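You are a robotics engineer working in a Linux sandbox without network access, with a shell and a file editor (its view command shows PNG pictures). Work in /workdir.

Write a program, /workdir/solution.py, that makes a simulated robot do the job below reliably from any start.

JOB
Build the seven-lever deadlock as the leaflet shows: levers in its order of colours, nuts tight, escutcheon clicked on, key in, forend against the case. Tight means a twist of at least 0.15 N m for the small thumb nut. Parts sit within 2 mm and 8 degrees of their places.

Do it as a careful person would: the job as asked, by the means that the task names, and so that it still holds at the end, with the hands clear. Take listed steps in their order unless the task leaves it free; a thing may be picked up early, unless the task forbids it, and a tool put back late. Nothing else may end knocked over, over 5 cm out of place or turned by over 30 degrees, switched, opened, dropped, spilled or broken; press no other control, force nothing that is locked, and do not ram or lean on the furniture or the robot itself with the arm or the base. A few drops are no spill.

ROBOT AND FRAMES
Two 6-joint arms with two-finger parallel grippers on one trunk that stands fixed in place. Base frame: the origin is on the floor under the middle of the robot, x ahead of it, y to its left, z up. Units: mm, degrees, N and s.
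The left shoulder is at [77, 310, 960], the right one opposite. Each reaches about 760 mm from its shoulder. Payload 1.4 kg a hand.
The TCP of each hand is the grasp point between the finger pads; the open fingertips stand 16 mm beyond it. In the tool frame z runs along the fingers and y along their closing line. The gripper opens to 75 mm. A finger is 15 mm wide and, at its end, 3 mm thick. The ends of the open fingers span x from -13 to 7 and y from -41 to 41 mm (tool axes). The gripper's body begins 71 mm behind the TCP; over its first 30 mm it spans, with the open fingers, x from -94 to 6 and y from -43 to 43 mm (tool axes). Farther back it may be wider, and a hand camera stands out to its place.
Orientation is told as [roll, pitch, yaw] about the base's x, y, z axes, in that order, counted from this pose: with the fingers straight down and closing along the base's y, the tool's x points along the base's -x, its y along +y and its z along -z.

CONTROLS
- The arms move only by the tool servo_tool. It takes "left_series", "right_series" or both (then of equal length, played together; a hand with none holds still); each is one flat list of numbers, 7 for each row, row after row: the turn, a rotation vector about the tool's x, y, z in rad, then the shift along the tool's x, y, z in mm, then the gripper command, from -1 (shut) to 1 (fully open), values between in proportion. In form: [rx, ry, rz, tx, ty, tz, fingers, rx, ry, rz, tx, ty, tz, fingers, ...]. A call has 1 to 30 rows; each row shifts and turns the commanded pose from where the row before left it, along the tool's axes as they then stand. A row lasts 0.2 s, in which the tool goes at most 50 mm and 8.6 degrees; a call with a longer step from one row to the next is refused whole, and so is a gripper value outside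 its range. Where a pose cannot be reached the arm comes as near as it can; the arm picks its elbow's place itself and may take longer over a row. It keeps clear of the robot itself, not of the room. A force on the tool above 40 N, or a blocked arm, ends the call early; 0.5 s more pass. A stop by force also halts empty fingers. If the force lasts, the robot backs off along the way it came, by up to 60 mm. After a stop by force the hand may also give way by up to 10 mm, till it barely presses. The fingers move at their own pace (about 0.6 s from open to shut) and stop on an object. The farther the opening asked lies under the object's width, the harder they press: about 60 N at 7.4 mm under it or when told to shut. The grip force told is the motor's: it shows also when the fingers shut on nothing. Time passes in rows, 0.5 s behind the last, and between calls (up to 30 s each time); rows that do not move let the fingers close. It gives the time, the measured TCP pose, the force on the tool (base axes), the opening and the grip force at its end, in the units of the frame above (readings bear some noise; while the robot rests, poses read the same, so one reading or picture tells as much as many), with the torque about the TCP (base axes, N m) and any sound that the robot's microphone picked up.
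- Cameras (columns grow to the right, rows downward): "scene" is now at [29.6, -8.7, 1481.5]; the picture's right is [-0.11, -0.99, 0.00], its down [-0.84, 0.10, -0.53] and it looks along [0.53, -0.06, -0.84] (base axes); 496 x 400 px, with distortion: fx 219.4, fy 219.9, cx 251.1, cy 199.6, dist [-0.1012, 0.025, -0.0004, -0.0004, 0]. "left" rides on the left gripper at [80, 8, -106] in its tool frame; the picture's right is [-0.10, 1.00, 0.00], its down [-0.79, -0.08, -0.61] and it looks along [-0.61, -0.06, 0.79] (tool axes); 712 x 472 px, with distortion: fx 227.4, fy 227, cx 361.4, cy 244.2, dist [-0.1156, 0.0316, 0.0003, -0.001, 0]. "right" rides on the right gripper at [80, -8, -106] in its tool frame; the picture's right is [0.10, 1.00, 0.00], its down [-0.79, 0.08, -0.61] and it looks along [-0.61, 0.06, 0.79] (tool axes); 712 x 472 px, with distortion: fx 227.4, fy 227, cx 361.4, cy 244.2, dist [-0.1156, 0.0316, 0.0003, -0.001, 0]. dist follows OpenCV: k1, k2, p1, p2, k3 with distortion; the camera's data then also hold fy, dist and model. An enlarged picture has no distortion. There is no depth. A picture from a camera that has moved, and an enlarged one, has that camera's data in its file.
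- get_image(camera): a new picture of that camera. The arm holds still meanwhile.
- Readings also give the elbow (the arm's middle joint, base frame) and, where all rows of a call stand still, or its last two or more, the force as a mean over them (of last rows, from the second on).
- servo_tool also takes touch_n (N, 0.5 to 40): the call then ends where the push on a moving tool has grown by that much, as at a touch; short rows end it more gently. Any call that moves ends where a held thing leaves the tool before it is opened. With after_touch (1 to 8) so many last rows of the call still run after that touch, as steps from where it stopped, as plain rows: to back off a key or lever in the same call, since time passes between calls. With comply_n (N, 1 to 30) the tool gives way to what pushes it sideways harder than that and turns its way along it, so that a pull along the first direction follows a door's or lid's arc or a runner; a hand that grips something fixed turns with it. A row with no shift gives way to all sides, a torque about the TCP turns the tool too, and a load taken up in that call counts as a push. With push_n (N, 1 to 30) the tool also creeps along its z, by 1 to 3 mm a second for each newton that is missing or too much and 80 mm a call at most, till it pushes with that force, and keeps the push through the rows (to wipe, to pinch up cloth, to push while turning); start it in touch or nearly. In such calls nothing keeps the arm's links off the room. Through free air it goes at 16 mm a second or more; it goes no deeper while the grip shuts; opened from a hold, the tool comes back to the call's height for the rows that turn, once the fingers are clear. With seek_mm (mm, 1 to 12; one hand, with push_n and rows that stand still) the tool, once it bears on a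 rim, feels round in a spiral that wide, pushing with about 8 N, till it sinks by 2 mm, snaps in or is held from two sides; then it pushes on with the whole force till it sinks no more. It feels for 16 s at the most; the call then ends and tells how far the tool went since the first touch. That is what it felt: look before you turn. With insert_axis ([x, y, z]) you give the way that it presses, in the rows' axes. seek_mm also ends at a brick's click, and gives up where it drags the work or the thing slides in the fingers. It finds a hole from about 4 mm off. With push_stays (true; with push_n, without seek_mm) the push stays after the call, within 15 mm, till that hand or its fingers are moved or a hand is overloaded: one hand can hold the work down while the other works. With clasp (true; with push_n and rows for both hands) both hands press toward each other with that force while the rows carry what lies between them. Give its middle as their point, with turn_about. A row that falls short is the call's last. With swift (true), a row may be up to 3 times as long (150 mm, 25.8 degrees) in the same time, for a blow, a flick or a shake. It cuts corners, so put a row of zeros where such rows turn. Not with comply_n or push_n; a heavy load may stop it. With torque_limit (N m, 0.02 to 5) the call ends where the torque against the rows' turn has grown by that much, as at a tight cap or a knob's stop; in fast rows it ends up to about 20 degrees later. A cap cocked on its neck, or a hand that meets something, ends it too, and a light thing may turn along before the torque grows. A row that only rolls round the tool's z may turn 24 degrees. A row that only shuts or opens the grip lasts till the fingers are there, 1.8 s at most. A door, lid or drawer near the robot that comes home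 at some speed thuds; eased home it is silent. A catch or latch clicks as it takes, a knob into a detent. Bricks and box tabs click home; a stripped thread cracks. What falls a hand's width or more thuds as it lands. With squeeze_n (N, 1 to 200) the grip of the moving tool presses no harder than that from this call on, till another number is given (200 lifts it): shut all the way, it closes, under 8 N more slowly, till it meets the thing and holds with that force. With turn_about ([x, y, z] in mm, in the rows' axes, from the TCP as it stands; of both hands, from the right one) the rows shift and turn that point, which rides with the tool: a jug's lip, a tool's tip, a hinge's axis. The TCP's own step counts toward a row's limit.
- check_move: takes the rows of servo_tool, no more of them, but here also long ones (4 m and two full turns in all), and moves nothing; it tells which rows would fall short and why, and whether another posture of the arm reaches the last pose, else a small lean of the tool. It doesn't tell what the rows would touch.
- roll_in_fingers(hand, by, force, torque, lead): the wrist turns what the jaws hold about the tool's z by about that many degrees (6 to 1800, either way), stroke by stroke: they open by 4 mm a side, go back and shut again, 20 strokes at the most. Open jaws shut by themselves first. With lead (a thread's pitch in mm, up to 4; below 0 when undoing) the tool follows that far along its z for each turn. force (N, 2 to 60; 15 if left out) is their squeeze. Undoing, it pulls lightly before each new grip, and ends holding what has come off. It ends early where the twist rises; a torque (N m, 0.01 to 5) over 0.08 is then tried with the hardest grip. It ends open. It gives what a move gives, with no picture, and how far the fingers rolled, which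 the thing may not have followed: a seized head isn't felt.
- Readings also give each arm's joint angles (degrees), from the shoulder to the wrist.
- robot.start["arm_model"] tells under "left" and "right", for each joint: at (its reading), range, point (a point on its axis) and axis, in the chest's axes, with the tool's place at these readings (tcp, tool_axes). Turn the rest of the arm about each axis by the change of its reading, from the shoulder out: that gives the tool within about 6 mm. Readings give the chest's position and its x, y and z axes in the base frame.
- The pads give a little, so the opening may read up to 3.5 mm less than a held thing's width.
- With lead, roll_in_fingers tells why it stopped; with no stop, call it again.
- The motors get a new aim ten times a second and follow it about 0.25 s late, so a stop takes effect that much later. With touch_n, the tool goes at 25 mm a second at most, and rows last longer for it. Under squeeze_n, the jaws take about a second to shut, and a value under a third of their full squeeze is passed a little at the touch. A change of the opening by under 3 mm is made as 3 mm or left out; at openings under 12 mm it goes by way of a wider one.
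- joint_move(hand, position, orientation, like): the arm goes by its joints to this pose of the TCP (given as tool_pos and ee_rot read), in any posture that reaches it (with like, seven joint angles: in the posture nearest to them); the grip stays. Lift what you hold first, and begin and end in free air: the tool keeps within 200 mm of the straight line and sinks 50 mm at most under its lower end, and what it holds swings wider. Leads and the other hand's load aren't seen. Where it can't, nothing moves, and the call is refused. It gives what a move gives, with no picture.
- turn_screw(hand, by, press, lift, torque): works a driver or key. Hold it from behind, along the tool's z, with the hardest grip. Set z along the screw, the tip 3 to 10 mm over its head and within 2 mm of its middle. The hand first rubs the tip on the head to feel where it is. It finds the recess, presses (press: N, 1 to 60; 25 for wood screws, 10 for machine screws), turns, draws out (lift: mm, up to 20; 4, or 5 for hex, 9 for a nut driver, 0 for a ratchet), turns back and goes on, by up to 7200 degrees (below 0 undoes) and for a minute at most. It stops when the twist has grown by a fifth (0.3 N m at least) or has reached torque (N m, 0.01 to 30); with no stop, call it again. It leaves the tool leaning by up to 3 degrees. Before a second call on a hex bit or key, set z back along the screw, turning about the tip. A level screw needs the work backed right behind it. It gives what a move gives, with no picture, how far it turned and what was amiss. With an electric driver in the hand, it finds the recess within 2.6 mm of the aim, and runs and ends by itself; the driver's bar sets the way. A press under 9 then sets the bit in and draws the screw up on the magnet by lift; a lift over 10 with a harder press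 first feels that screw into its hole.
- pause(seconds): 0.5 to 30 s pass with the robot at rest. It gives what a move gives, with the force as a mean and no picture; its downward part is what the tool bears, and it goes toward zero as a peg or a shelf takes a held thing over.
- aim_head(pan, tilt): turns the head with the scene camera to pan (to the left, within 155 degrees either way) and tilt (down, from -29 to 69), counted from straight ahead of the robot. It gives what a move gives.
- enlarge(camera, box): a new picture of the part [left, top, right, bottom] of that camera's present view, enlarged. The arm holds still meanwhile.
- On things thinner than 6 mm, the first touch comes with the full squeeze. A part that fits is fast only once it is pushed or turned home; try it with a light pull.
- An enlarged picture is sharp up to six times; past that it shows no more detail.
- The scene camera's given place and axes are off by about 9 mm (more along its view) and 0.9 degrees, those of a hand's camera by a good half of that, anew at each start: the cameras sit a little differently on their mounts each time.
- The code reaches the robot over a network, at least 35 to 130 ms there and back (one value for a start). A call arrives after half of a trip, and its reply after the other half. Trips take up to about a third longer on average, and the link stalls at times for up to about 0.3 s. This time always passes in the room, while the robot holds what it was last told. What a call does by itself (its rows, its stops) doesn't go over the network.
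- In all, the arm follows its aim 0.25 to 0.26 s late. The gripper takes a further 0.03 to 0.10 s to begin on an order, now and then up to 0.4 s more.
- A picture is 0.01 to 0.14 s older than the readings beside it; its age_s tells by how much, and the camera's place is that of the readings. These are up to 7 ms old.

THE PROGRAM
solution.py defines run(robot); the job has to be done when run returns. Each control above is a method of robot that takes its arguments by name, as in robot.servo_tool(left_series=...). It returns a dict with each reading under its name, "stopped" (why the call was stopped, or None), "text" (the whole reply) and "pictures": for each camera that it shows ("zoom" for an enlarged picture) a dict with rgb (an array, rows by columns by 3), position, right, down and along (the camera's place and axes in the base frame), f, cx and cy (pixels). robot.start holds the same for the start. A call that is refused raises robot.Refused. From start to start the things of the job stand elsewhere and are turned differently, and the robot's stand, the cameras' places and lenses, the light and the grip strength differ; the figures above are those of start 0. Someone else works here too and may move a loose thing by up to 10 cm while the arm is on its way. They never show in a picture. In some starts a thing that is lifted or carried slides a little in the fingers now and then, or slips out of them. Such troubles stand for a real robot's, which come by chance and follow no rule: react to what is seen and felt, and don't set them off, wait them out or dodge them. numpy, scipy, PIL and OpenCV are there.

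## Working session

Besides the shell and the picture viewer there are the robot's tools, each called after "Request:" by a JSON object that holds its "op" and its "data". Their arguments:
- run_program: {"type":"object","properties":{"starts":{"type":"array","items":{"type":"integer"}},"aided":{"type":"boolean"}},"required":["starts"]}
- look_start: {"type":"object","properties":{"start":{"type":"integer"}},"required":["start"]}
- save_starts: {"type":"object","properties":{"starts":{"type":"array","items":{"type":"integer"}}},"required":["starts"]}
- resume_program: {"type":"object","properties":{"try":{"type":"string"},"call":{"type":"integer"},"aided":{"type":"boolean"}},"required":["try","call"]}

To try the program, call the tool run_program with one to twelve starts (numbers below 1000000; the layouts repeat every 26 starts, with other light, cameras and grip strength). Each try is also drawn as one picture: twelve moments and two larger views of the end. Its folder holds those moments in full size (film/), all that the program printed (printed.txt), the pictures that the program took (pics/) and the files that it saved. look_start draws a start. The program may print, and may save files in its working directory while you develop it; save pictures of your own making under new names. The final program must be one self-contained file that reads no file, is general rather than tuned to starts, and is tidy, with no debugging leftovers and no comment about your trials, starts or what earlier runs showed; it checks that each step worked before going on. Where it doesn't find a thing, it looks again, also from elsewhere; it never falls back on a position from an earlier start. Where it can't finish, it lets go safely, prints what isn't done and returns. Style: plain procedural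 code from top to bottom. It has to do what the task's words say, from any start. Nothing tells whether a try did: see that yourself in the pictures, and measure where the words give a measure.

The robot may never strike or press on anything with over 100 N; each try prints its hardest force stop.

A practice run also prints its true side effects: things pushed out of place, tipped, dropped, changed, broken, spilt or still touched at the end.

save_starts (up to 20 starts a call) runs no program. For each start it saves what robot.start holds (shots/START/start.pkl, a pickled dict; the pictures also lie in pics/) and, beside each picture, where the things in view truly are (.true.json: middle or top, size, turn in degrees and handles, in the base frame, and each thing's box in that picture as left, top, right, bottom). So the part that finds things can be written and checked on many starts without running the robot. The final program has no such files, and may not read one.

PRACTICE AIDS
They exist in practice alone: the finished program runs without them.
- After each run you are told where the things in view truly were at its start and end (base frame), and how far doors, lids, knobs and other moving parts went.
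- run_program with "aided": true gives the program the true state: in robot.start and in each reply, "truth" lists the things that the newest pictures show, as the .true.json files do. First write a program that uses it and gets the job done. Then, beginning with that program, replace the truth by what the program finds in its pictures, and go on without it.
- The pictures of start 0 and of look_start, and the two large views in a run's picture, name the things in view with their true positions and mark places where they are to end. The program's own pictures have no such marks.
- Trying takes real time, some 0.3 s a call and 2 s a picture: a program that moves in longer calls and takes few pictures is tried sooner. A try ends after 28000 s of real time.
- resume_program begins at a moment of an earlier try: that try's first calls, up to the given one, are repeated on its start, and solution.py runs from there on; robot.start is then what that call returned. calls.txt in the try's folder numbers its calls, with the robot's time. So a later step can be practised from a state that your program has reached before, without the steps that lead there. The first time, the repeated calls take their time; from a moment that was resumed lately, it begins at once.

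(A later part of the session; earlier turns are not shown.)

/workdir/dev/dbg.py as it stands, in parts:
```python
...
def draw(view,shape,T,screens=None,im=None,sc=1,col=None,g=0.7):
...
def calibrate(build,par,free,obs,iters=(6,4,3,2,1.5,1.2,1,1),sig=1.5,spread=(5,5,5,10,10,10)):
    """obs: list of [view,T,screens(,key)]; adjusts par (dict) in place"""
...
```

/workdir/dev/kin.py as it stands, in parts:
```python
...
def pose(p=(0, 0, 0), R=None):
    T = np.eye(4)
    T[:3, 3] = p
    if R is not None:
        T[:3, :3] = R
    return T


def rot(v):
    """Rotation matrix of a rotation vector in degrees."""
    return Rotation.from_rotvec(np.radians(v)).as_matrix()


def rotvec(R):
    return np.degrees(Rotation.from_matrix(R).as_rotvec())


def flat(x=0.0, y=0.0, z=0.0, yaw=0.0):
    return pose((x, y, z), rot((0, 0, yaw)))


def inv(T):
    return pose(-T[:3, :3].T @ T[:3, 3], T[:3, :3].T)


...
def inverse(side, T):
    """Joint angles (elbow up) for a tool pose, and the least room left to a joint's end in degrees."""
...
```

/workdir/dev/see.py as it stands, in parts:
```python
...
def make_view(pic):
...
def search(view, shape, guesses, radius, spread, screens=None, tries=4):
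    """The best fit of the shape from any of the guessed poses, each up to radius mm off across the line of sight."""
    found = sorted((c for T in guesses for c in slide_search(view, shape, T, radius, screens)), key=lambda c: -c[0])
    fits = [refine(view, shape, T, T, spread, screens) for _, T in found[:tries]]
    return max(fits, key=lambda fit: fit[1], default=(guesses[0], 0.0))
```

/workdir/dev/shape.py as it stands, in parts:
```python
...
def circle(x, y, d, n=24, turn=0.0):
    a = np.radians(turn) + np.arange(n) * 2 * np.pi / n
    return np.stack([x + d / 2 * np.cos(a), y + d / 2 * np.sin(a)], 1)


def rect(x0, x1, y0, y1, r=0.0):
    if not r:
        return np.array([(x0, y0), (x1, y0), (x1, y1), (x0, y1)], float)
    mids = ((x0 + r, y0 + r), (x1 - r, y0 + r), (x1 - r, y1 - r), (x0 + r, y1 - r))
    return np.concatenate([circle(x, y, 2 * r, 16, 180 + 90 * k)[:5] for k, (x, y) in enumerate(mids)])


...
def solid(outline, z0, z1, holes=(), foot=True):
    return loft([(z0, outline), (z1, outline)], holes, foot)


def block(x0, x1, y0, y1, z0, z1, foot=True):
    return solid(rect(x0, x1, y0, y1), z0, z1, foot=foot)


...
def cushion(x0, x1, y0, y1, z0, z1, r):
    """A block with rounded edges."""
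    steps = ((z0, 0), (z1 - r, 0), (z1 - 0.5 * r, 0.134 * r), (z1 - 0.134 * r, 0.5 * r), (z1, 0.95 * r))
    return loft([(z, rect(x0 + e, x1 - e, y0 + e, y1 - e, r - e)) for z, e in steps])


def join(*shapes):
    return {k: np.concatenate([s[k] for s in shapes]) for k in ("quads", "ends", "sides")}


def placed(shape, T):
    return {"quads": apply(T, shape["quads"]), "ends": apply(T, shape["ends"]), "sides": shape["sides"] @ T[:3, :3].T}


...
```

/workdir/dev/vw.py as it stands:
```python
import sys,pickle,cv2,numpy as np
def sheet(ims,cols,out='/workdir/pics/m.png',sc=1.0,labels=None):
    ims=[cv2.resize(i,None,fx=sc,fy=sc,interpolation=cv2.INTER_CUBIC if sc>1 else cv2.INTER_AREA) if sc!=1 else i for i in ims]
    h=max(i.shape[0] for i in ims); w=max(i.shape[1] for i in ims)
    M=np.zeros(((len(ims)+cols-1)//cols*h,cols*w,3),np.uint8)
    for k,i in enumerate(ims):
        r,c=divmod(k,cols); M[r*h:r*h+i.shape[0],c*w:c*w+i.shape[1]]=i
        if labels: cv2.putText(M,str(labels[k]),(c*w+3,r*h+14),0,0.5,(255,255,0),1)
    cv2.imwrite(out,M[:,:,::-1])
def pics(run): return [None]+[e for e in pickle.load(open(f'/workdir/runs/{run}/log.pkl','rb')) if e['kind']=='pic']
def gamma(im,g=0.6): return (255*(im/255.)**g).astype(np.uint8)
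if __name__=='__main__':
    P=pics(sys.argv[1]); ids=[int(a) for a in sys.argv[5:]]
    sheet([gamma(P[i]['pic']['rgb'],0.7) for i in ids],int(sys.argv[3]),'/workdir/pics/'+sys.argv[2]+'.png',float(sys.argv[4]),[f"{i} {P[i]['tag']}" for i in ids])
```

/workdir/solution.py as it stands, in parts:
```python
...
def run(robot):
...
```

```bash
cd /workdir && cat dev/c2.py dev/f1.py solution.py show_truth.py; python3 show_truth.py 4 2>&1 | head -60
```

```text
import sys; sys.path.insert(0,'/workdir/dev')
from dbg import *
import pickle
def build(p):
    g=type('P',(),p)
    F,W=g.floor,g.wall
    return join(
     block(g.px0,g.px1,-g.py,g.py,0,8),
     solid(circle(g.bx,-g.by,g.bd,6,g.bt),8,g.bz),solid(circle(g.bx,g.by,g.bd,6,g.bt),8,g.bz),
     block(g.jx0,g.jx1,-g.jy,-29,8,g.jz),block(g.jx0,g.jx1,29,g.jy,8,g.jz),
     block(-g.ex,g.ex1,-g.ey,g.ey,8,g.bot,(1,0)),
     block(-50,50,-29,29,g.bot,F,(1,0)),
     solid([(-50,-29),(-50+g.t,-29),(-50+g.t,29-g.t),(50-g.t,29-g.t),(50-g.t,g.gy1),(50,g.gy1),(50,29),(-50,29)],F,W),
     block(-50+g.t,50-g.t,-29,-29+g.t,F,g.low),
     block(50-g.t,50,-29,g.gy0,F,W),
     solid(rect(g.kx-g.kw-g.kt,g.kx+g.kw+g.kt,g.ky-g.kh-g.kt,g.ky+g.kh+g.kt),F,g.kz,[rect(g.kx-g.kw,g.kx+g.kw,g.ky-g.kh,g.ky+g.kh)]),
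     pin(g.vx,g.vy,g.vd,F,g.vz,g.vtip,g.vtap),
     solid(circle(g.lx,g.sy,g.pd),F,g.pz),solid(circle(g.rx,g.sy,g.pd),F,g.pz),
     pin(g.lx,g.sy,g.sd,g.pz,g.sz,g.stip,g.stap),pin(g.rx,g.sy,g.sd,g.pz,g.sz,g.stip,g.stap))
par=dict(px0=-65,px1=42,py=50,bx=-56,by=40.5,bd=11.5,bt=0,bz=12.5,jx0=-42,jx1=30,jy=37.5,jz=31,ex=48,ex1=36,ey=28,bot=23,floor=26,wall=48.5,t=3,gy1=23,gy0=-3,low=38,
  kx=-5,ky=-14,kw=8.4,kh=9.4,kt=1.5,kz=29,vx=-33.2,vy=10.3,vd=5,vz=52,vtip=3.5,vtap=1,lx=-40,rx=34.3,sy=-16,pd=9,pz=48.5,sd=5,sz=63.5,stip=3.5,stap=1)
if __name__=='__main__':
    P=pics('006_start4'); Ts=pickle.load(open('/workdir/dev/caseT.pkl','rb'))
    obs=[[make_view(P[i]['pic']),T,None] for i,T in Ts.items()]
    sh=calibrate(build,par,list(par),obs,iters=(5,4,3,3,2,2,1.5,1.2,1,1))
    sheet([draw(v,sh,T,sc=1.2) for v,T,_ in obs],2)
    pickle.dump((par,[o[1] for o in obs]),open('/workdir/dev/case2.pkl','wb'))
import sys; sys.path.insert(0,'/workdir/dev')
from dbg import *
import pickle
def finger(p):
    g=type('P',(),p)
    def sec(b,f,i,t,tb=None,ib=None): return [(b,i if ib is None else ib),(f,i),(f,t),(b,t if tb is None else tb)]
    lv=[(-48,sec(g.b4,g.f4,g.i4,g.t4,g.tb4,g.ib4)),(-32,sec(g.b3,g.f3,g.i3,g.t3,g.tb3,g.ib3)),(g.z2,sec(g.b2,6.5,0,g.t2,g.tb2,g.ib2)),(7,sec(g.b5,g.f5,0,g.t5,g.tb5,0)),(g.z1,sec(g.b1,g.f1,g.i1,g.t1,g.tb1,g.ib1)),(16,sec(g.b0,g.f0,g.i0,g.t0))]
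    return loft(lv,foot=False)
def fingers(p,o):
    f=finger(p); M=np.diag([1.,-1,1,1]); a=placed(f,flat(0,o/2+p['off']))
    b=placed(a,M); b['quads']=b['quads'][:,::-1]
    return {**join(a,b),'crease':-2}
par=dict(b4=-64,f4=6.5,i4=1,t4=22,tb4=22,ib4=1,b3=-45,f3=6.5,i3=0.5,t3=16,tb3=16,ib3=.5,z2=-7,b2=-23.5,t2=6.0,tb2=6,ib2=0,b5=-12,f5=6.5,t5=4,tb5=4,z1=14.8,b1=-5.7,f1=6.5,i1=0.3,ib1=0.3,t1=2.7,tb1=2.7,b0=-3.8,f0=5.5,i0=0.8,t0=2.0,off=0)
if __name__=='__main__':
    P=pics('007_start4');Q=pics('006_start4')
    obs=[]
    for e in [P[i] for i in (1,2,4,5,7,8,10,11,13,14,16,17)]+[Q[i] for i in (2,4,6,8)]:
        v=make_view(e['pic']); T=inv(v['pose'])@read_pose(e['r'],'right'); o=e['r']['right_opening']
        sh=fingers(par,o)
        Ts=[T@pose(R=rot((a,b,c))) for a in (-3,0,3) for b in (-3,0,3) for c in (-4,0,4)] if e['cam']=='left' else [T]
        T1,s=search(v,sh,Ts,20 if e['cam']=='left' else 8,[2,2,2,5,5,5] if e['cam']=='left' else [.5,.5,.5,4,4,4],tries=10)
        obs.append([v,T1,None,o,T])
    SH=calibrate(fingers,par,list(par),obs,iters=(6,6,5,4,4,3,3,2,2,1.5,1.2,1,1),spread=(1,1,1,4,4,4))
    for o in obs:
        D=inv(o[4])@o[1]; print(D[:3,3],rotvec(D[:3,:3]))
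    sheet([draw(o[0],SH[o[3]],o[1],g=0.5) for o in obs],4,sc=0.55)
    pickle.dump(par,open('/workdir/dev/fing.pkl','wb'))
import sys; sys.path.insert(0,'/workdir/dev')
from rob0 import *
def run(robot):
    init(robot)
    go({'left':tool_pose((330,200,930),-90,-45),'right':tool_pose((330,-100,900),0)},'park')
    S['grip']['right']=-0.2
    go({'left':tool_pose((345,10,885),-90,-50),'right':tool_pose((330,-70,900),0)},hold=4)
    for yaw,g in ((0,-0.2),(45,-0.2),(90,-0.2),(90,-1),(130,-0.2),(-40,0.2)):
        S['grip']['right']=g
        T=tool_pose((330,-95 if yaw>0 else -70,900),yaw)
        go({'right':T},hold=4)
        zoom_on('left',apply(T,(-15,0,-25)),55,f'side{yaw}_{g}')
        zoom_on('left',apply(T,(0,0,3)),20,f'tip{yaw}_{g}')
        shot('right',[220,170,500,360],f'own{g}')
    S['grip']['right']=1
    go({'left':tool_pose((330,200,930),-90,-45)})
    go({'left':tool_pose((230,490,990),20)})
    C=(436,-5,775)
    for yaw,lean,off in ((0,-20,(20,0,80)),(90,0,(10,0,75)),(90,-30,(0,0,80)),(45,-15,(20,0,80)),(135,10,(10,0,80)),(135,-20,(0,0,80)),(-40,0,(0,0,80)),(0,-40,(-10,0,90)),(70,-50,(-20,0,90)),(150,30,(0,0,80))):
        view('right',C,yaw,lean,off,65,'case',880)
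    for name,X,half in (('slide',(294,26,745),55),('cover',(344,-174,760),60)):
        for yaw,lean,off in ((0,10,(20,0,70)),(60,-10,(0,0,65)),(110,-30,(-10,0,70)),(150,0,(0,0,70))):
            view('right',X,yaw,lean,off,half,name,880)
    view('right',(476,-383,745),0,-35,(-15,0,60),20,'nut')
    view('right',(476,-383,745),60,-10,(0,0,50),20,'nut')
    for name,X,half in (('key',(538,-81,785),50),('forend',(547,-292,763),60)):
        for yaw,lean,off in ((0,-35,(0,0,90)),(90,-35,(-20,0,90)),(-70,-35,(-20,0,90)),(30,-25,(10,0,90))):
            view('right',X,yaw,lean,off,half,name,900)
    go({'right':shifted(S['cmd']['right'],(0,0,80))}); go({'right':tool_pose((230,-490,990),0)})
    for yaw,lean,off in ((-90,0,(10,0,75)),(-45,-10,(20,0,75)),(-120,10,(0,0,75)),(-90,-30,(-10,0,80)),(0,-15,(20,0,80)),(60,10,(0,0,80)),(80,30,(0,0,80))):
        view('left',C,yaw,lean,off,65,'case',880)
    for X in ((365,241),(368,299),(362,183),(371,357),(513,305),(520,247),(526,190)):
        view('left',(*X,760),0,-12,(30,0,50),40,'lever')
    view('left',(513,305,760),60,-30,(0,0,50),40,'lever')
    view('left',(520,247,755),0,-15,(30,0,90),100,'rest')
    view('left',(520,247,755),-70,-25,(0,0,100),100,'rest')
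    save()
import json,sys,glob
for s in sys.argv[1:]:
    seen={}
    for f in glob.glob(f'shots/{s}/pics/*.true.json'):
        d=json.load(open(f))
        for t in d['things']:
            seen[(t['name'],tuple(t.get('centre',t.get('top',[]))))]=t
    print('start',s)
    for k in sorted(seen):
        t=seen[k]; print('  ',{a:b for a,b in t.items() if a!='box'})
start 4
   {'name': 'cover rest', 'centre': [344.0, -174.0, 749.0], 'size': [70.0, 54.0, 18.0], 'yaw': -121.0, 'tilt': 0, 'foot_top_z': [740.0, 758.0]}
   {'name': 'deadlock cover', 'centre': [344.0, -174.0, 760.0], 'size': [100.0, 58.0, 4.0], 'yaw': -121.0, 'tilt': 0, 'foot_top_z': [758.0, 762.0]}
   {'name': 'deadlock forend', 'centre': [547.0, -292.0, 763.0], 'size': [4.0, 88.0, 34.0], 'yaw': -98.0, 'tilt': 0, 'foot_top_z': [746.0, 780.0]}
   {'name': 'deadlock key', 'centre': [538.0, -81.0, 781.0], 'size': [6.0, 26.0, 70.0], 'yaw': -104.0, 'tilt': 0, 'foot_top_z': [746.0, 816.0]}
   {'name': 'deadlock lever', 'centre': [362.0, 183.0, 759.0], 'size': [62.0, 24.0, 3.0], 'yaw': 174.0, 'tilt': 0, 'foot_top_z': [758.0, 761.0]}
   {'name': 'deadlock lever', 'centre': [365.0, 241.0, 759.0], 'size': [62.0, 24.0, 3.0], 'yaw': 179.0, 'tilt': 0, 'foot_top_z': [758.0, 761.0]}
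   {'name': 'deadlock lever', 'centre': [368.0, 299.0, 759.0], 'size': [62.0, 24.0, 3.0], 'yaw': 178.0, 'tilt': 0, 'foot_top_z': [758.0, 761.0]}
   {'name': 'deadlock lever', 'centre': [371.0, 357.0, 759.0], 'size': [62.0, 24.0, 3.0], 'yaw': 178.0, 'tilt': 0, 'foot_top_z': [758.0, 761.0]}
   {'name': 'deadlock lever', 'centre': [513.0, 305.0, 759.0], 'size': [62.0, 24.0, 3.0], 'yaw': -177.0, 'tilt': 0, 'foot_top_z': [758.0, 761.0]}
   {'name': 'deadlock lever', 'centre': [520.0, 247.0, 759.0], 'size': [62.0, 24.0, 3.0], 'yaw': -172.0, 'tilt': 0, 'foot_top_z': [758.0, 761.0]}
   {'name': 'deadlock lever', 'centre': [526.0, 190.0, 759.0], 'size': [62.0, 24.0, 3.0], 'yaw': -172.0, 'tilt': 0, 'foot_top_z': [758.0, 761.0]}
   {'name': 'deadlock slide', 'centre': [294.0, 26.0, 751.0], 'size': [107.0, 26.0, 23.0], 'yaw': 102.0, 'tilt': 0, 'foot_top_z': [740.0, 763.0]}
   {'name': 'key guide', 'centre': [452.0, -313.0, 751.0], 'size': [16.0, 18.0, 22.0], 'yaw': 174.0, 'tilt': 0, 'foot_top_z': [740.0, 762.0]}
   {'name': 'keyhole escutcheon', 'centre': [373.0, -308.0, 746.0], 'size': [22.0, 27.0, 12.0], 'yaw': -67.0, 'tilt': 0, 'foot_top_z': [740.0, 752.0]}
   {'name': 'small thumb nut', 'centre': [262.0, -148.0, 745.0], 'size': [21.0, 21.0, 11.0], 'yaw': -124.0, 'tilt': 0, 'foot_top_z': [740.0, 751.0]}
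   {'name': 'small thumb nut', 'centre': [476.0, -383.0, 745.0], 'size': [21.0, 21.0, 11.0], 'yaw': -64.0, 'tilt': 0, 'foot_top_z': [740.0, 751.0]}
```

```bash
cd /workdir && python3 dev/vw.py 007_start4 m 3 0.8 19 20 21 22 23 24 25 26 27 28 46 47 && python3 - <<'E'
import sys; sys.path.insert(0,'dev')
from vw import *
import numpy as np
for run in('006_start4','007_start4'):
    P=pics(run)
    for i,p in enumerate(P):
        if p and (run[2]=='7' and i>18 or run[2]=='6' and 14<i<52): print(run[:3],i,p['tag'],p['cam'],np.round(p['pic']['position']).astype(int),np.round(p['pic']['along'],2),round(p['pic']['f']))
E
```

```text
006 15 case right [334 -73 898] [ 0.59  0.68 -0.43] 616
006 16 case right [462  22 954] [-0.36  0.33 -0.87] 569
006 17 case right [232  34 847] [ 0.98  0.07 -0.21] 693
006 18 slide right [283  19 909] [ 0.62  0.09 -0.78] 504
006 19 slide right [302 -81 894] [-0.05  0.76 -0.64] 723
006 20 slide right [120  19 867] [ 0.95  0.08 -0.29] 813
006 21 guide right [ 441 -323  934] [ 0.62  0.09 -0.78] 1148
006 22 guide right [ 461 -422  921] [-0.06  0.76 -0.65] 1284
006 23 guide right [ 280 -321  859] [ 0.95  0.07 -0.29] 1295
006 24 cover right [ 334 -184  949] [ 0.62  0.09 -0.78] 569
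006 25 cover right [ 351 -283  933] [-0.05  0.76 -0.65] 788
006 26 cover right [ 172 -182  873] [ 0.95  0.08 -0.29] 800
006 27 nut right [ 251 -158  933] [ 0.62  0.09 -0.78] 1148
006 28 nut right [ 271 -257  920] [-0.05  0.76 -0.65] 1277
006 29 nut right [  89 -154  867] [ 0.95  0.07 -0.29] 1275
006 30 esc right [ 362 -318  939] [ 0.62  0.08 -0.78] 1146
006 31 esc right [ 382 -417  925] [-0.05  0.76 -0.65] 1277
006 32 esc right [ 200 -315  862] [ 0.96  0.07 -0.29] 1282
006 33 key right [427 -94 978] [ 0.84  0.07 -0.54] 935
006 34 key right [ 494 -230  959] [ 0.26  0.86 -0.43] 1044
006 35 key right [418  -1 960] [ 0.73 -0.48 -0.48] 1032
006 36 forend right [ 483 -308  950] [ 0.82  0.23 -0.53] 618
006 37 forend right [ 500 -374  932] [ 0.63  0.6  -0.48] 648
006 38 forend right [ 484 -234  931] [ 0.83 -0.26 -0.5 ] 610
006 39 lever left [361 250 916] [ 0.61 -0.06 -0.79] 632
006 40 lever left [357 161 926] [ 0.07  0.61 -0.79] 1030
006 41 lever left [364 307 915] [ 0.61 -0.06 -0.79] 632
006 42 lever left [359 220 924] [ 0.07  0.61 -0.79] 1020
006 43 rest left [361 279 910] [ 0.61 -0.06 -0.79] 244
006 44 rest left [357 190 920] [ 0.07  0.61 -0.79] 346
006 45 case left [443 111 946] [-0.05 -0.61 -0.79] 594
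006 46 case left [377 109 932] [ 0.48 -0.57 -0.67] 561
006 47 case left [465  77 958] [-0.28 -0.38 -0.88] 622
006 48 case left [445 211 881] [-0.06 -0.92 -0.38] 651
006 49 case left [378 110 933] [ 0.48 -0.57 -0.67] 562
006 50 dyn left [378 110 933] [ 0.48 -0.57 -0.67] 562
006 51 dyn left [376 112 934] [ 0.47 -0.57 -0.68] 577
007 19 case right [315 -12 933] [ 0.84  0.06 -0.54] 621
007 20 case right [434 -79 951] [-0.02  0.61 -0.79] 625
007 21 case right [ 433 -168  896] [-0.    0.93 -0.37] 668
007 22 case right [360 -85 939] [ 0.56  0.59 -0.59] 616
007 23 case right [463 -30 974] [-0.34  0.33 -0.88] 653
007 24 case right [ 531 -105  924] [-0.6   0.6  -0.54] 669
007 25 case right [366  42 963] [ 0.5  -0.35 -0.79] 685
007 26 case right [238  -2 866] [ 0.98  0.01 -0.2 ] 729
007 27 case right [ 358 -205  822] [ 0.34  0.94 -0.02] 750
007 28 case right [418  12 978] [-0.13  0.04 -0.99] 676
007 29 slide right [399 -21 947] [-0.02  0.21 -0.98] 824
007 30 slide right [480  -1 982] [-0.56 -0.08 -0.83] 1249
007 31 slide right [ 476   13 1025] [-0.57 -0.1  -0.82] 1318
007 32 slide right [ 449   26 1010] [-0.53 -0.18 -0.83] 1263
007 33 cover right [ 445    9 1004] [-0.51 -0.11 -0.85] 990
007 34 cover right [ 458   21 1037] [-0.54 -0.16 -0.83] 1165
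007 35 cover right [ 456   24 1048] [-0.53 -0.16 -0.83] 1204
007 36 cover right [ 442   27 1024] [-0.51 -0.2  -0.84] 1119
007 37 nut right [ 419 -211  974] [ 0.9   0.34 -0.28] 566
007 38 nut right [ 492 -224 1026] [ 0.58  0.56 -0.59] 698
007 39 key right [ 461 -202 1040] [ 0.64  0.53 -0.55] 1065
007 40 key right [ 462 -209 1031] [ 0.64  0.54 -0.55] 1050
007 41 key right [ 455 -181 1048] [ 0.72  0.47 -0.52] 973
007 42 forend right [ 443 -338 1043] [ 0.97  0.16 -0.18] 540
007 43 forend right [ 499 -416 1060] [ 0.7   0.59 -0.4 ] 743
007 44 forend right [ 506 -237  997] [ 0.91 -0.42 -0.03] 238
007 45 forend right [ 509 -256 1035] [ 0.96 -0.28 -0.07] 230
007 46 case left [379  66 946] [ 0.48 -0.56 -0.67] 610
007 47 case left [431  63 960] [ 0.04 -0.61 -0.79] 635
007 48 case left [344 147 862] [ 0.49 -0.85 -0.21] 655
007 49 case left [336 -40 941] [ 0.74  0.29 -0.61] 615
007 50 case left [412 -33 976] [ 0.16  0.35 -0.92] 680
007 51 case left [415 -19 967] [ 0.16  0.34 -0.93] 632
007 52 lever left [237 193 919] [ 0.82  0.19 -0.54] 1122
007 53 lever left [230 250 931] [ 0.82  0.2  -0.53] 1204
007 54 lever left [243 136 908] [ 0.82  0.19 -0.54] 1039
007 55 lever left [222 306 943] [ 0.82  0.2  -0.54] 1282
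007 56 lever left [370 276 953] [ 0.82  0.2  -0.54] 1258
007 57 lever left [388 222 942] [ 0.82  0.19 -0.54] 1165
007 58 lever left [402 168 932] [ 0.82  0.19 -0.54] 1097
007 59 lever left [398 160 881] [ 0.41  0.9  -0.16] 1033
007 60 rest left [366 214 968] [ 0.85  0.19 -0.49] 511
007 61 rest left [394 367 980] [ 0.44 -0.69 -0.58] 581
```

View /workdir/pics/m.png

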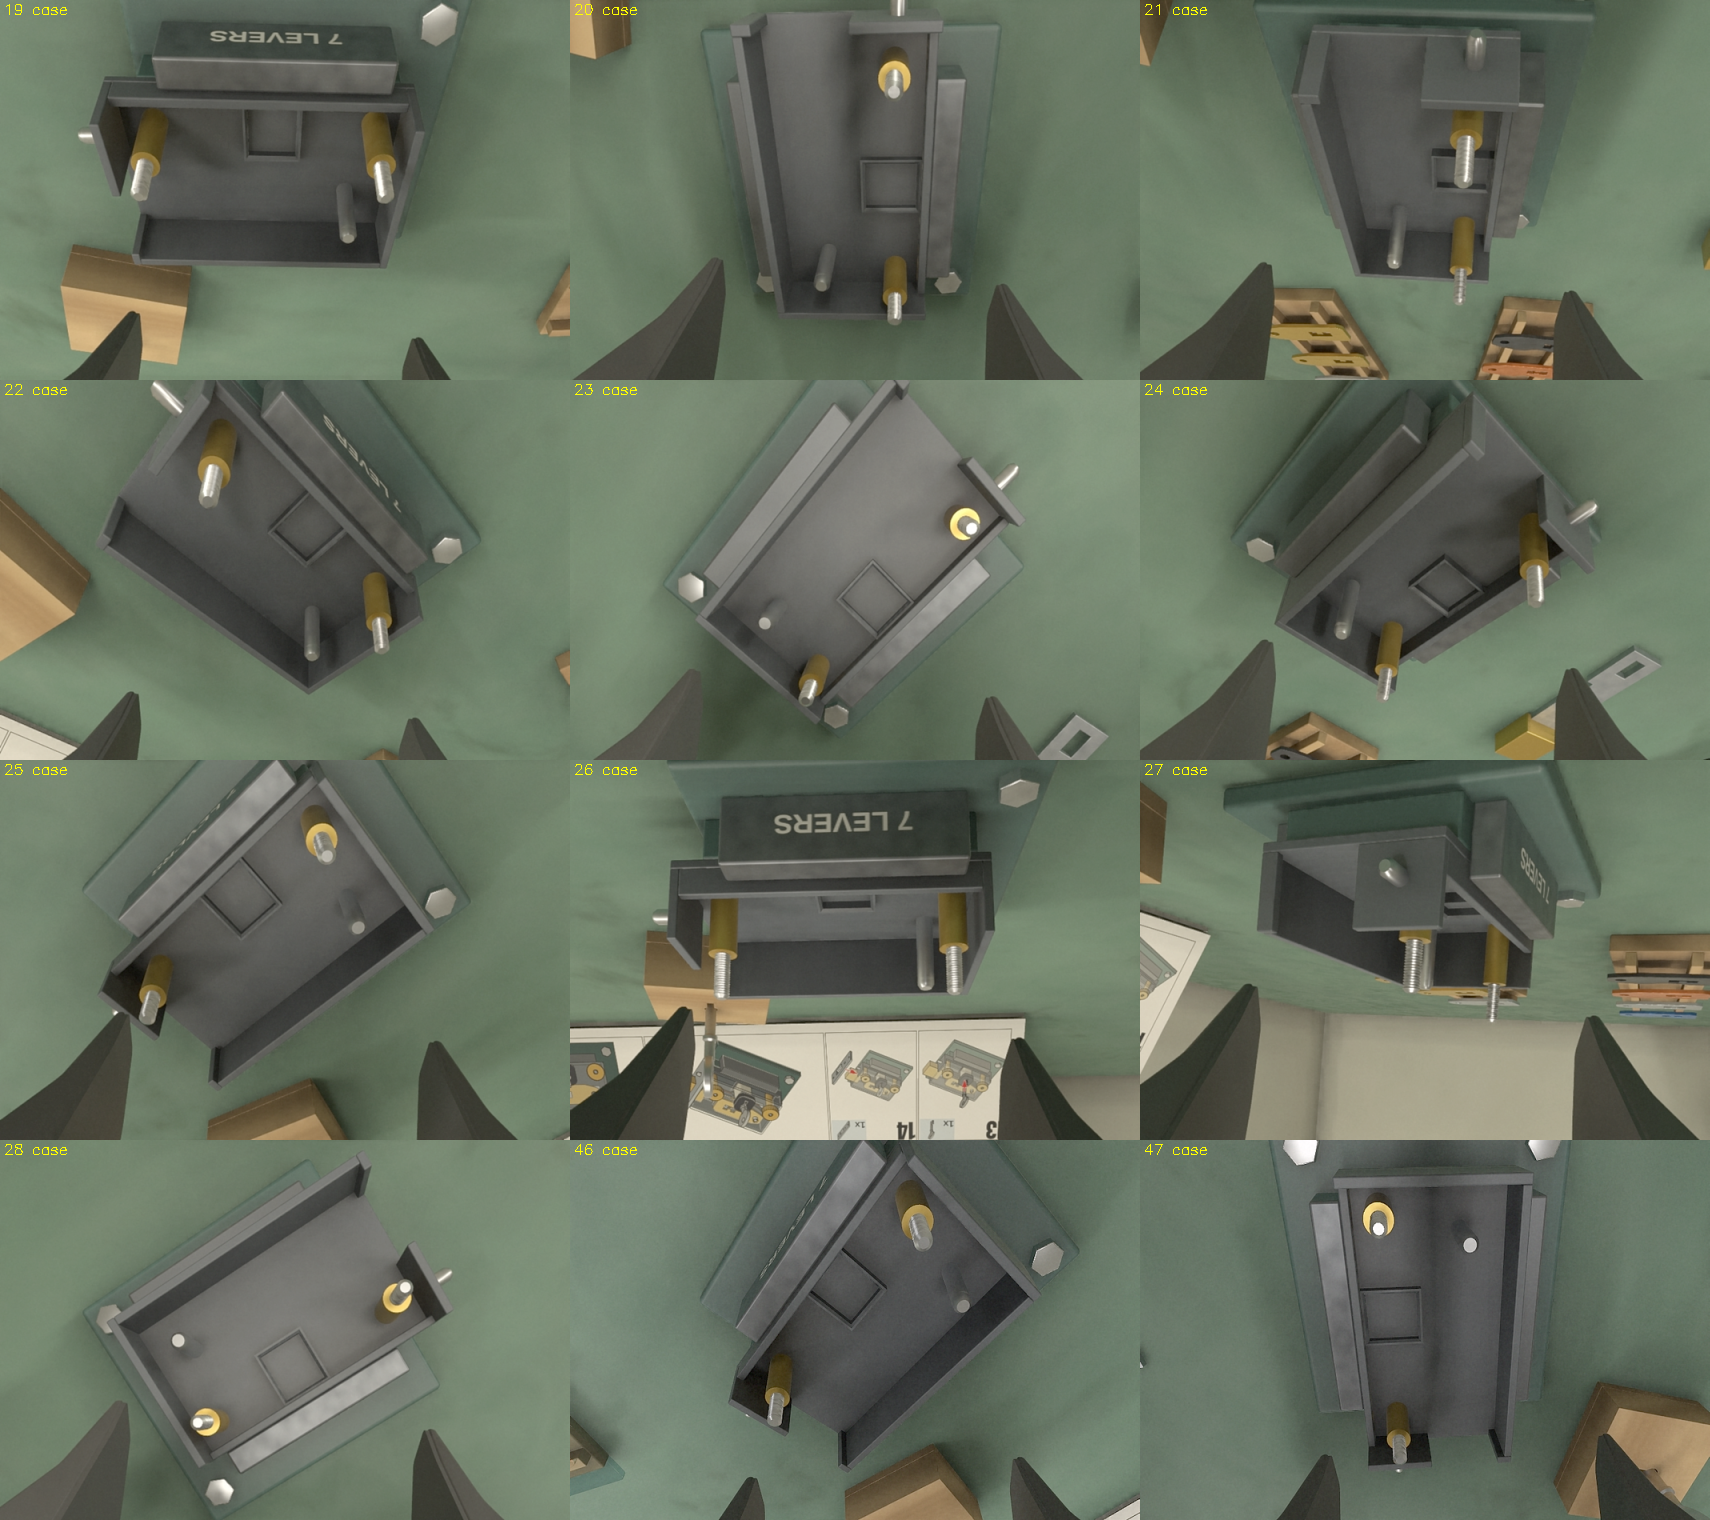

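```bash
cd /workdir && cat > dev/c3.py <<'E'
import sys; sys.path.insert(0,'/workdir/dev')
from dbg import *
import pickle
def build(p):
    g=type('P',(),p)
    F,W=g.floor,g.wall
    dowel=placed(pin(0,0,g.dd,0,g.dl,g.dtip,g.dtap),pose((50,g.dy,g.dz),rot((0,90,0))))
    return join(
     cushion(g.px0,g.px1,-g.py,g.py,0,g.pt,g.pr),
     solid(circle(g.bx,-g.by,g.bd,6,g.bt),8,g.bz),solid(circle(g.bx,g.by,g.bd,6,g.bt),8,g.bz),
     block(g.jx0,g.jx1,-g.jy,-g.jy0,8,g.jz),block(g.jx0,g.jx1,g.jy0,g.jy,8,g.jz),
     block(-g.ex,g.ex1,-g.ey,g.ey,8,g.bot),
     block(-50,50,-29,29,g.bot,F),
     solid([(-50,-29),(-50+g.t,-29),(-50+g.t,29-g.t),(50-g.t,29-g.t),(50-g.t,g.gy1),(50,g.gy1),(50,29),(-50,29)],F,W,foot=True),
     block(-50+g.t,50-g.t,-29,-29+g.t,F,g.low),
     block(50-g.t,50,-29,g.gy0,F,W),
     solid(rect(g.kx-g.kw-g.kt,g.kx+g.kw+g.kt,g.ky-g.kh-g.kt,g.ky+g.kh+g.kt),F,g.kz,[rect(g.kx-g.kw,g.kx+g.kw,g.ky-g.kh,g.ky+g.kh)]),
     pin(g.vx,g.vy,g.vd,F,g.vz,g.vtip,g.vtap),dowel,
     solid(circle(g.lx,g.ly,g.pd),F,g.pz),solid(circle(g.rx,g.ry,g.pd),F,g.pz),
     pin(g.lx,g.ly,g.sd,g.pz,g.sz,g.stip,g.stap),pin(g.rx,g.ry,g.sd,g.pz,g.sz,g.stip,g.stap))
if __name__=='__main__':
    par,T6=pickle.load(open('/workdir/dev/case2.pkl','rb'))
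    par.update(ly=-16.3,ry=-15.3,pt=8,pr=1.5,jy0=29.2,dd=5,dl=13,dtip=2.5,dtap=3,dy=-15,dz=36); del par['sy']
    P=pics('006_start4'); Q=pics('007_start4')
    ids6=list(pickle.load(open('/workdir/dev/caseT.pkl','rb')))
    obs=[[make_view(P[i]['pic']),T,None] for i,T in zip(ids6,T6)]
    W=flat(437,-3,740,-90); sh=build(par)
    for i in list(range(19,29))+[46,47,48,49,50]:
        v=make_view(Q[i]['pic']); T=inv(v['pose'])@W
        T1,s=search(v,sh,[T@pose(R=rot((0,0,c))) for c in (-5,0,5)],30,[3,3,3,10,10,10],tries=6)
        print(i,round(s,2),(v['pose']@T1)[:3,3],rotvec((v['pose']@T1@flat(yaw=90))[:3,:3]))
        obs.append([v,T1,None])
    sh=calibrate(build,par,list(par),obs,iters=(4,4,3,3,2,2,1.5,1.2,1,1))
    sheet([draw(v,sh,T) for v,T,_ in obs[6:18]],3,sc=0.8)
    pickle.dump((par,[o[1] for o in obs]),open('/workdir/dev/case3.pkl','wb'))
E
time python3 dev/c3.py; python3 - <<'E'
import sys,pickle; sys.path.insert(0,'dev')
from kin import *
np.set_printoptions(precision=0,suppress=True,linewidth=170)
L=pickle.load(open('runs/007_start4/log.pkl','rb')); n=0
for e in L:
    if e['kind']=='pic': n+=1
    elif 27<=n<=30: print(n,e['n'],e['cmd']['right'][:3,3],inverse('right',e['cmd']['right']),e['r']['right_joint angles'],e['r']['stopped'],e['r']['text'][:300].replace('\n',' ') if n in(28,29) else '')
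E
```

```text
19 0.64 [426.63 -15.4  738.68] [-1.38  1.69  3.69]
20 0.53 [438.03 -14.27 744.04] [-1.41  1.97  3.64]
21 0.5 [437.97 -14.89 737.77] [-1.12  0.58  3.32]
22 0.59 [431.43 -16.9  740.09] [-1.46  1.59  3.73]
23 0.69 [440.3   -9.5  742.86] [-1.86  2.37  3.71]
24 0.49 [440.08  -8.97 741.68] [-0.74  0.94  3.88]
25 0.61 [424.35  -7.76 742.24] [0.4  1.58 3.7 ]
26 0.49 [429.02 -13.69 732.61] [-2.76  2.02  2.77]
27 0.53 [437.16 -12.51 729.72] [-1.7  -0.04  3.14]
28 0.69 [441.39  -7.89 743.25] [-3.11  2.05  2.97]
46 0.6 [436.58   2.07 739.42] [ 0.15  1.38 -0.33]
47 0.59 [437.87  -1.2  739.1 ] [ 0.15  2.01 -0.46]
48 0.51 [437.49  -1.12 735.57] [ 0.11  1.16 -0.71]
49 0.64 [428.05   4.01 737.23] [ 0.02  2.33 -0.53]
50 0.61 [425.44  -1.97 737.18] [-0.49  2.77 -0.44]
0.7 0.77 0.64 0.64 0.63 0.64 0.71 0.61 0.55 0.64 0.72 0.54 0.63 0.64 0.61 0.74 0.65 0.64 0.63 0.69 0.68 
px0=-65.91, px1=43.40, py=51.27, bx=-56.24, by=41.12, bd=12.02, bt=-7.48(0.9), bz=12.36, jx0=-41.87, jx1=31.84, jy=38.59, jz=29.90, ex=46.05, ex1=37.55(0.2), ey=28.09, bot=22.79, floor=25.49, wall=48.59, t=2.76, gy1=23.57, gy0=-3.46, low=34.48, kx=-4.40, ky=-14.95, kw=8.84, kh=9.51, kt=0.77, kz=27.88, vx=-32.12, vy=10.05, vd=6.01, vz=52.45, vtip=4.16, vtap=1.92(0.3), lx=-39.17, rx=36.05, pd=9.07, pz=48.97, sd=5.01, sz=64.09, stip=3.00, stap=1.20, ly=-16.99, ry=-15.97, pt=8.63(0.2), pr=2.15(0.2), jy0=29.35, dd=3.07, dl=12.88(0.3), dtip=2.18(0.5), dtap=2.99(1.4), dy=-16.43, dz=36.43
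27 3 [408. -82. 880.] (array([ 22.,  13., 124.,   5.,  55., -36.]), np.float64(51.39378888328805)) [22.9, 11.4, 0.0, 128.5, -1.3, 57.8, -31.3] None 
27 16 [401.  15. 880.] (array([ 58.,  43.,  78.,  58., 120., -93.]), np.float64(25.484828635579333)) [58.1, 44.7, 0.0, 75.5, 59.5, 120.0, -88.2] None 
27 4 [401.  15. 844.] (array([ 58.,  46.,  81.,  51., 120., -93.]), np.float64(25.484828635579333)) [58.1, 47.8, 0.0, 78.2, 53.6, 119.9, -88.2] None 
28 2 [401.  15. 880.] (array([ 58.,  43.,  78.,  58., 120., -93.]), np.float64(25.484828635579333)) [58.0, 45.3, 0.0, 75.6, 59.3, 119.9, -88.4] None time_s: 82.6 left_tool_pos: [230.9, 489.2, 990.0] left_ee_rot: [-0.3, -0.1, 19.7] left_wrist_force: [-0.4, -1.1, 0.0] left_moment: [-0.01, 0.0, -0.02] left_opening: 75.0 left_gripper_force: 0.0 left_joint angles: [-44.0, 4.9, 0.0, 97.3, 77.9, 89.7, -24.4] left_elbow: [89.9, 329.0, 1223.1] right_tool
28 22 [326.  26. 880.] (array([44., 52., 55., 80., 83., 44.]), np.float64(7.745549658076229)) [57.8, 63.0, 0.0, 40.2, 87.5, 115.1, -51.5] None time_s: 84.3 left_tool_pos: [230.9, 489.2, 990.0] left_ee_rot: [-0.3, -0.1, 19.7] left_wrist_force: [-0.6, -0.5, -0.2] left_moment: [0.02, 0.0, -0.01] left_opening: 75.0 left_gripper_force: 0.1 left_joint angles: [-44.0, 4.9, 0.0, 97.3, 77.9, 89.7, -24.3] left_elbow: [89.9, 329.0, 1223.1] right_tool
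28 5 [326.  26. 810.] (array([44., 55., 65., 67., 83., 44.]), np.float64(20.787380302894206)) [55.4, 63.6, 0.0, 53.6, 72.2, 115.1, -53.5] None time_s: 85.9 left_tool_pos: [230.9, 489.2, 990.0] left_ee_rot: [-0.3, -0.1, 19.7] left_wrist_force: [-0.6, -1.4, -0.6] left_mean force: [-0.28, -0.95, -0.73] left_moment: [0.01, -0.04, 0.0] left_opening: 75.0 left_gripper_force: 0.1 left_joint angles: [-44.0, 4.9, 0.0, 97.3, 77.9, 89.7, -24.3] left_
29 3 [326.  26. 880.] (array([44., 52., 55., 80., 83., 44.]), np.float64(7.745549658076229)) [57.5, 63.6, 0.0, 40.5, 87.3, 115.1, -51.6] None time_s: 87.1 left_tool_pos: [230.9, 489.2, 990.0] left_ee_rot: [-0.3, -0.1, 19.7] left_wrist_force: [-0.6, -2.1, -0.9] left_moment: [-0.02, -0.02, -0.02] left_opening: 75.0 left_gripper_force: 0.1 left_joint angles: [-44.0, 4.9, 0.0, 97.3, 77.9, 89.7, -24.4] left_elbow: [89.9, 329.0, 1223.1] right_t
29 9 [288.  16. 880.] (array([54., 29., 90., 51., 89., -6.]), np.float64(36.980903420675745)) [49.0, 43.5, 0.0, 67.9, 75.5, 100.0, -117.4] None time_s: 89.5 left_tool_pos: [230.9, 489.2, 990.0] left_ee_rot: [-0.3, -0.1, 19.7] left_wrist_force: [-1.6, -1.2, -0.6] left_moment: [-0.01, 0.03, 0.0] left_opening: 75.0 left_gripper_force: 0.0 left_joint angles: [-44.0, 4.9, 0.0, 97.3, 77.9, 89.7, -24.4] left_elbow: [89.9, 329.0, 1223.1] right_tool
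29 5 [288.  16. 809.] (array([54., 35., 98., 37., 89., -6.]), np.float64(50.88702031450606)) [48.4, 43.7, 0.0, 71.0, 71.6, 100.1, -117.5] None time_s: 90.5 left_tool_pos: [230.9, 489.2, 990.0] left_ee_rot: [-0.3, -0.1, 19.7] left_wrist_force: [-0.3, -0.9, -0.9] left_moment: [0.02, -0.03, -0.01] left_opening: 75.0 left_gripper_force: 0.1 left_joint angles: [-44.0, 4.9, 0.0, 97.3, 77.9, 89.7, -24.4] left_elbow: [89.9, 329.0, 1223.1] right_to
30 3 [288.  16. 880.] (array([54., 29., 90., 51., 89., -6.]), np.float64(36.98090342067576)) [51.2, 43.8, 0.0, 57.0, 86.9, 99.9, -114.7] None 
30 8 [309. -15. 880.] (array([ 43.,  19., 106.,  43.,  62., -64.]), np.float64(45.345781951942456)) [51.0, 44.3, 0.0, 55.5, 88.0, 99.7, -116.3] None 
30 5 [309. -15. 801.] (array([ 43.,  28., 114.,  26.,  62., -64.]), np.float64(53.616192001601036)) [49.8, 44.7, 0.0, 59.0, 83.4, 99.9, -117.4] None 
real	0m24.627s
user	0m43.475s
sys	0m0.494s
```

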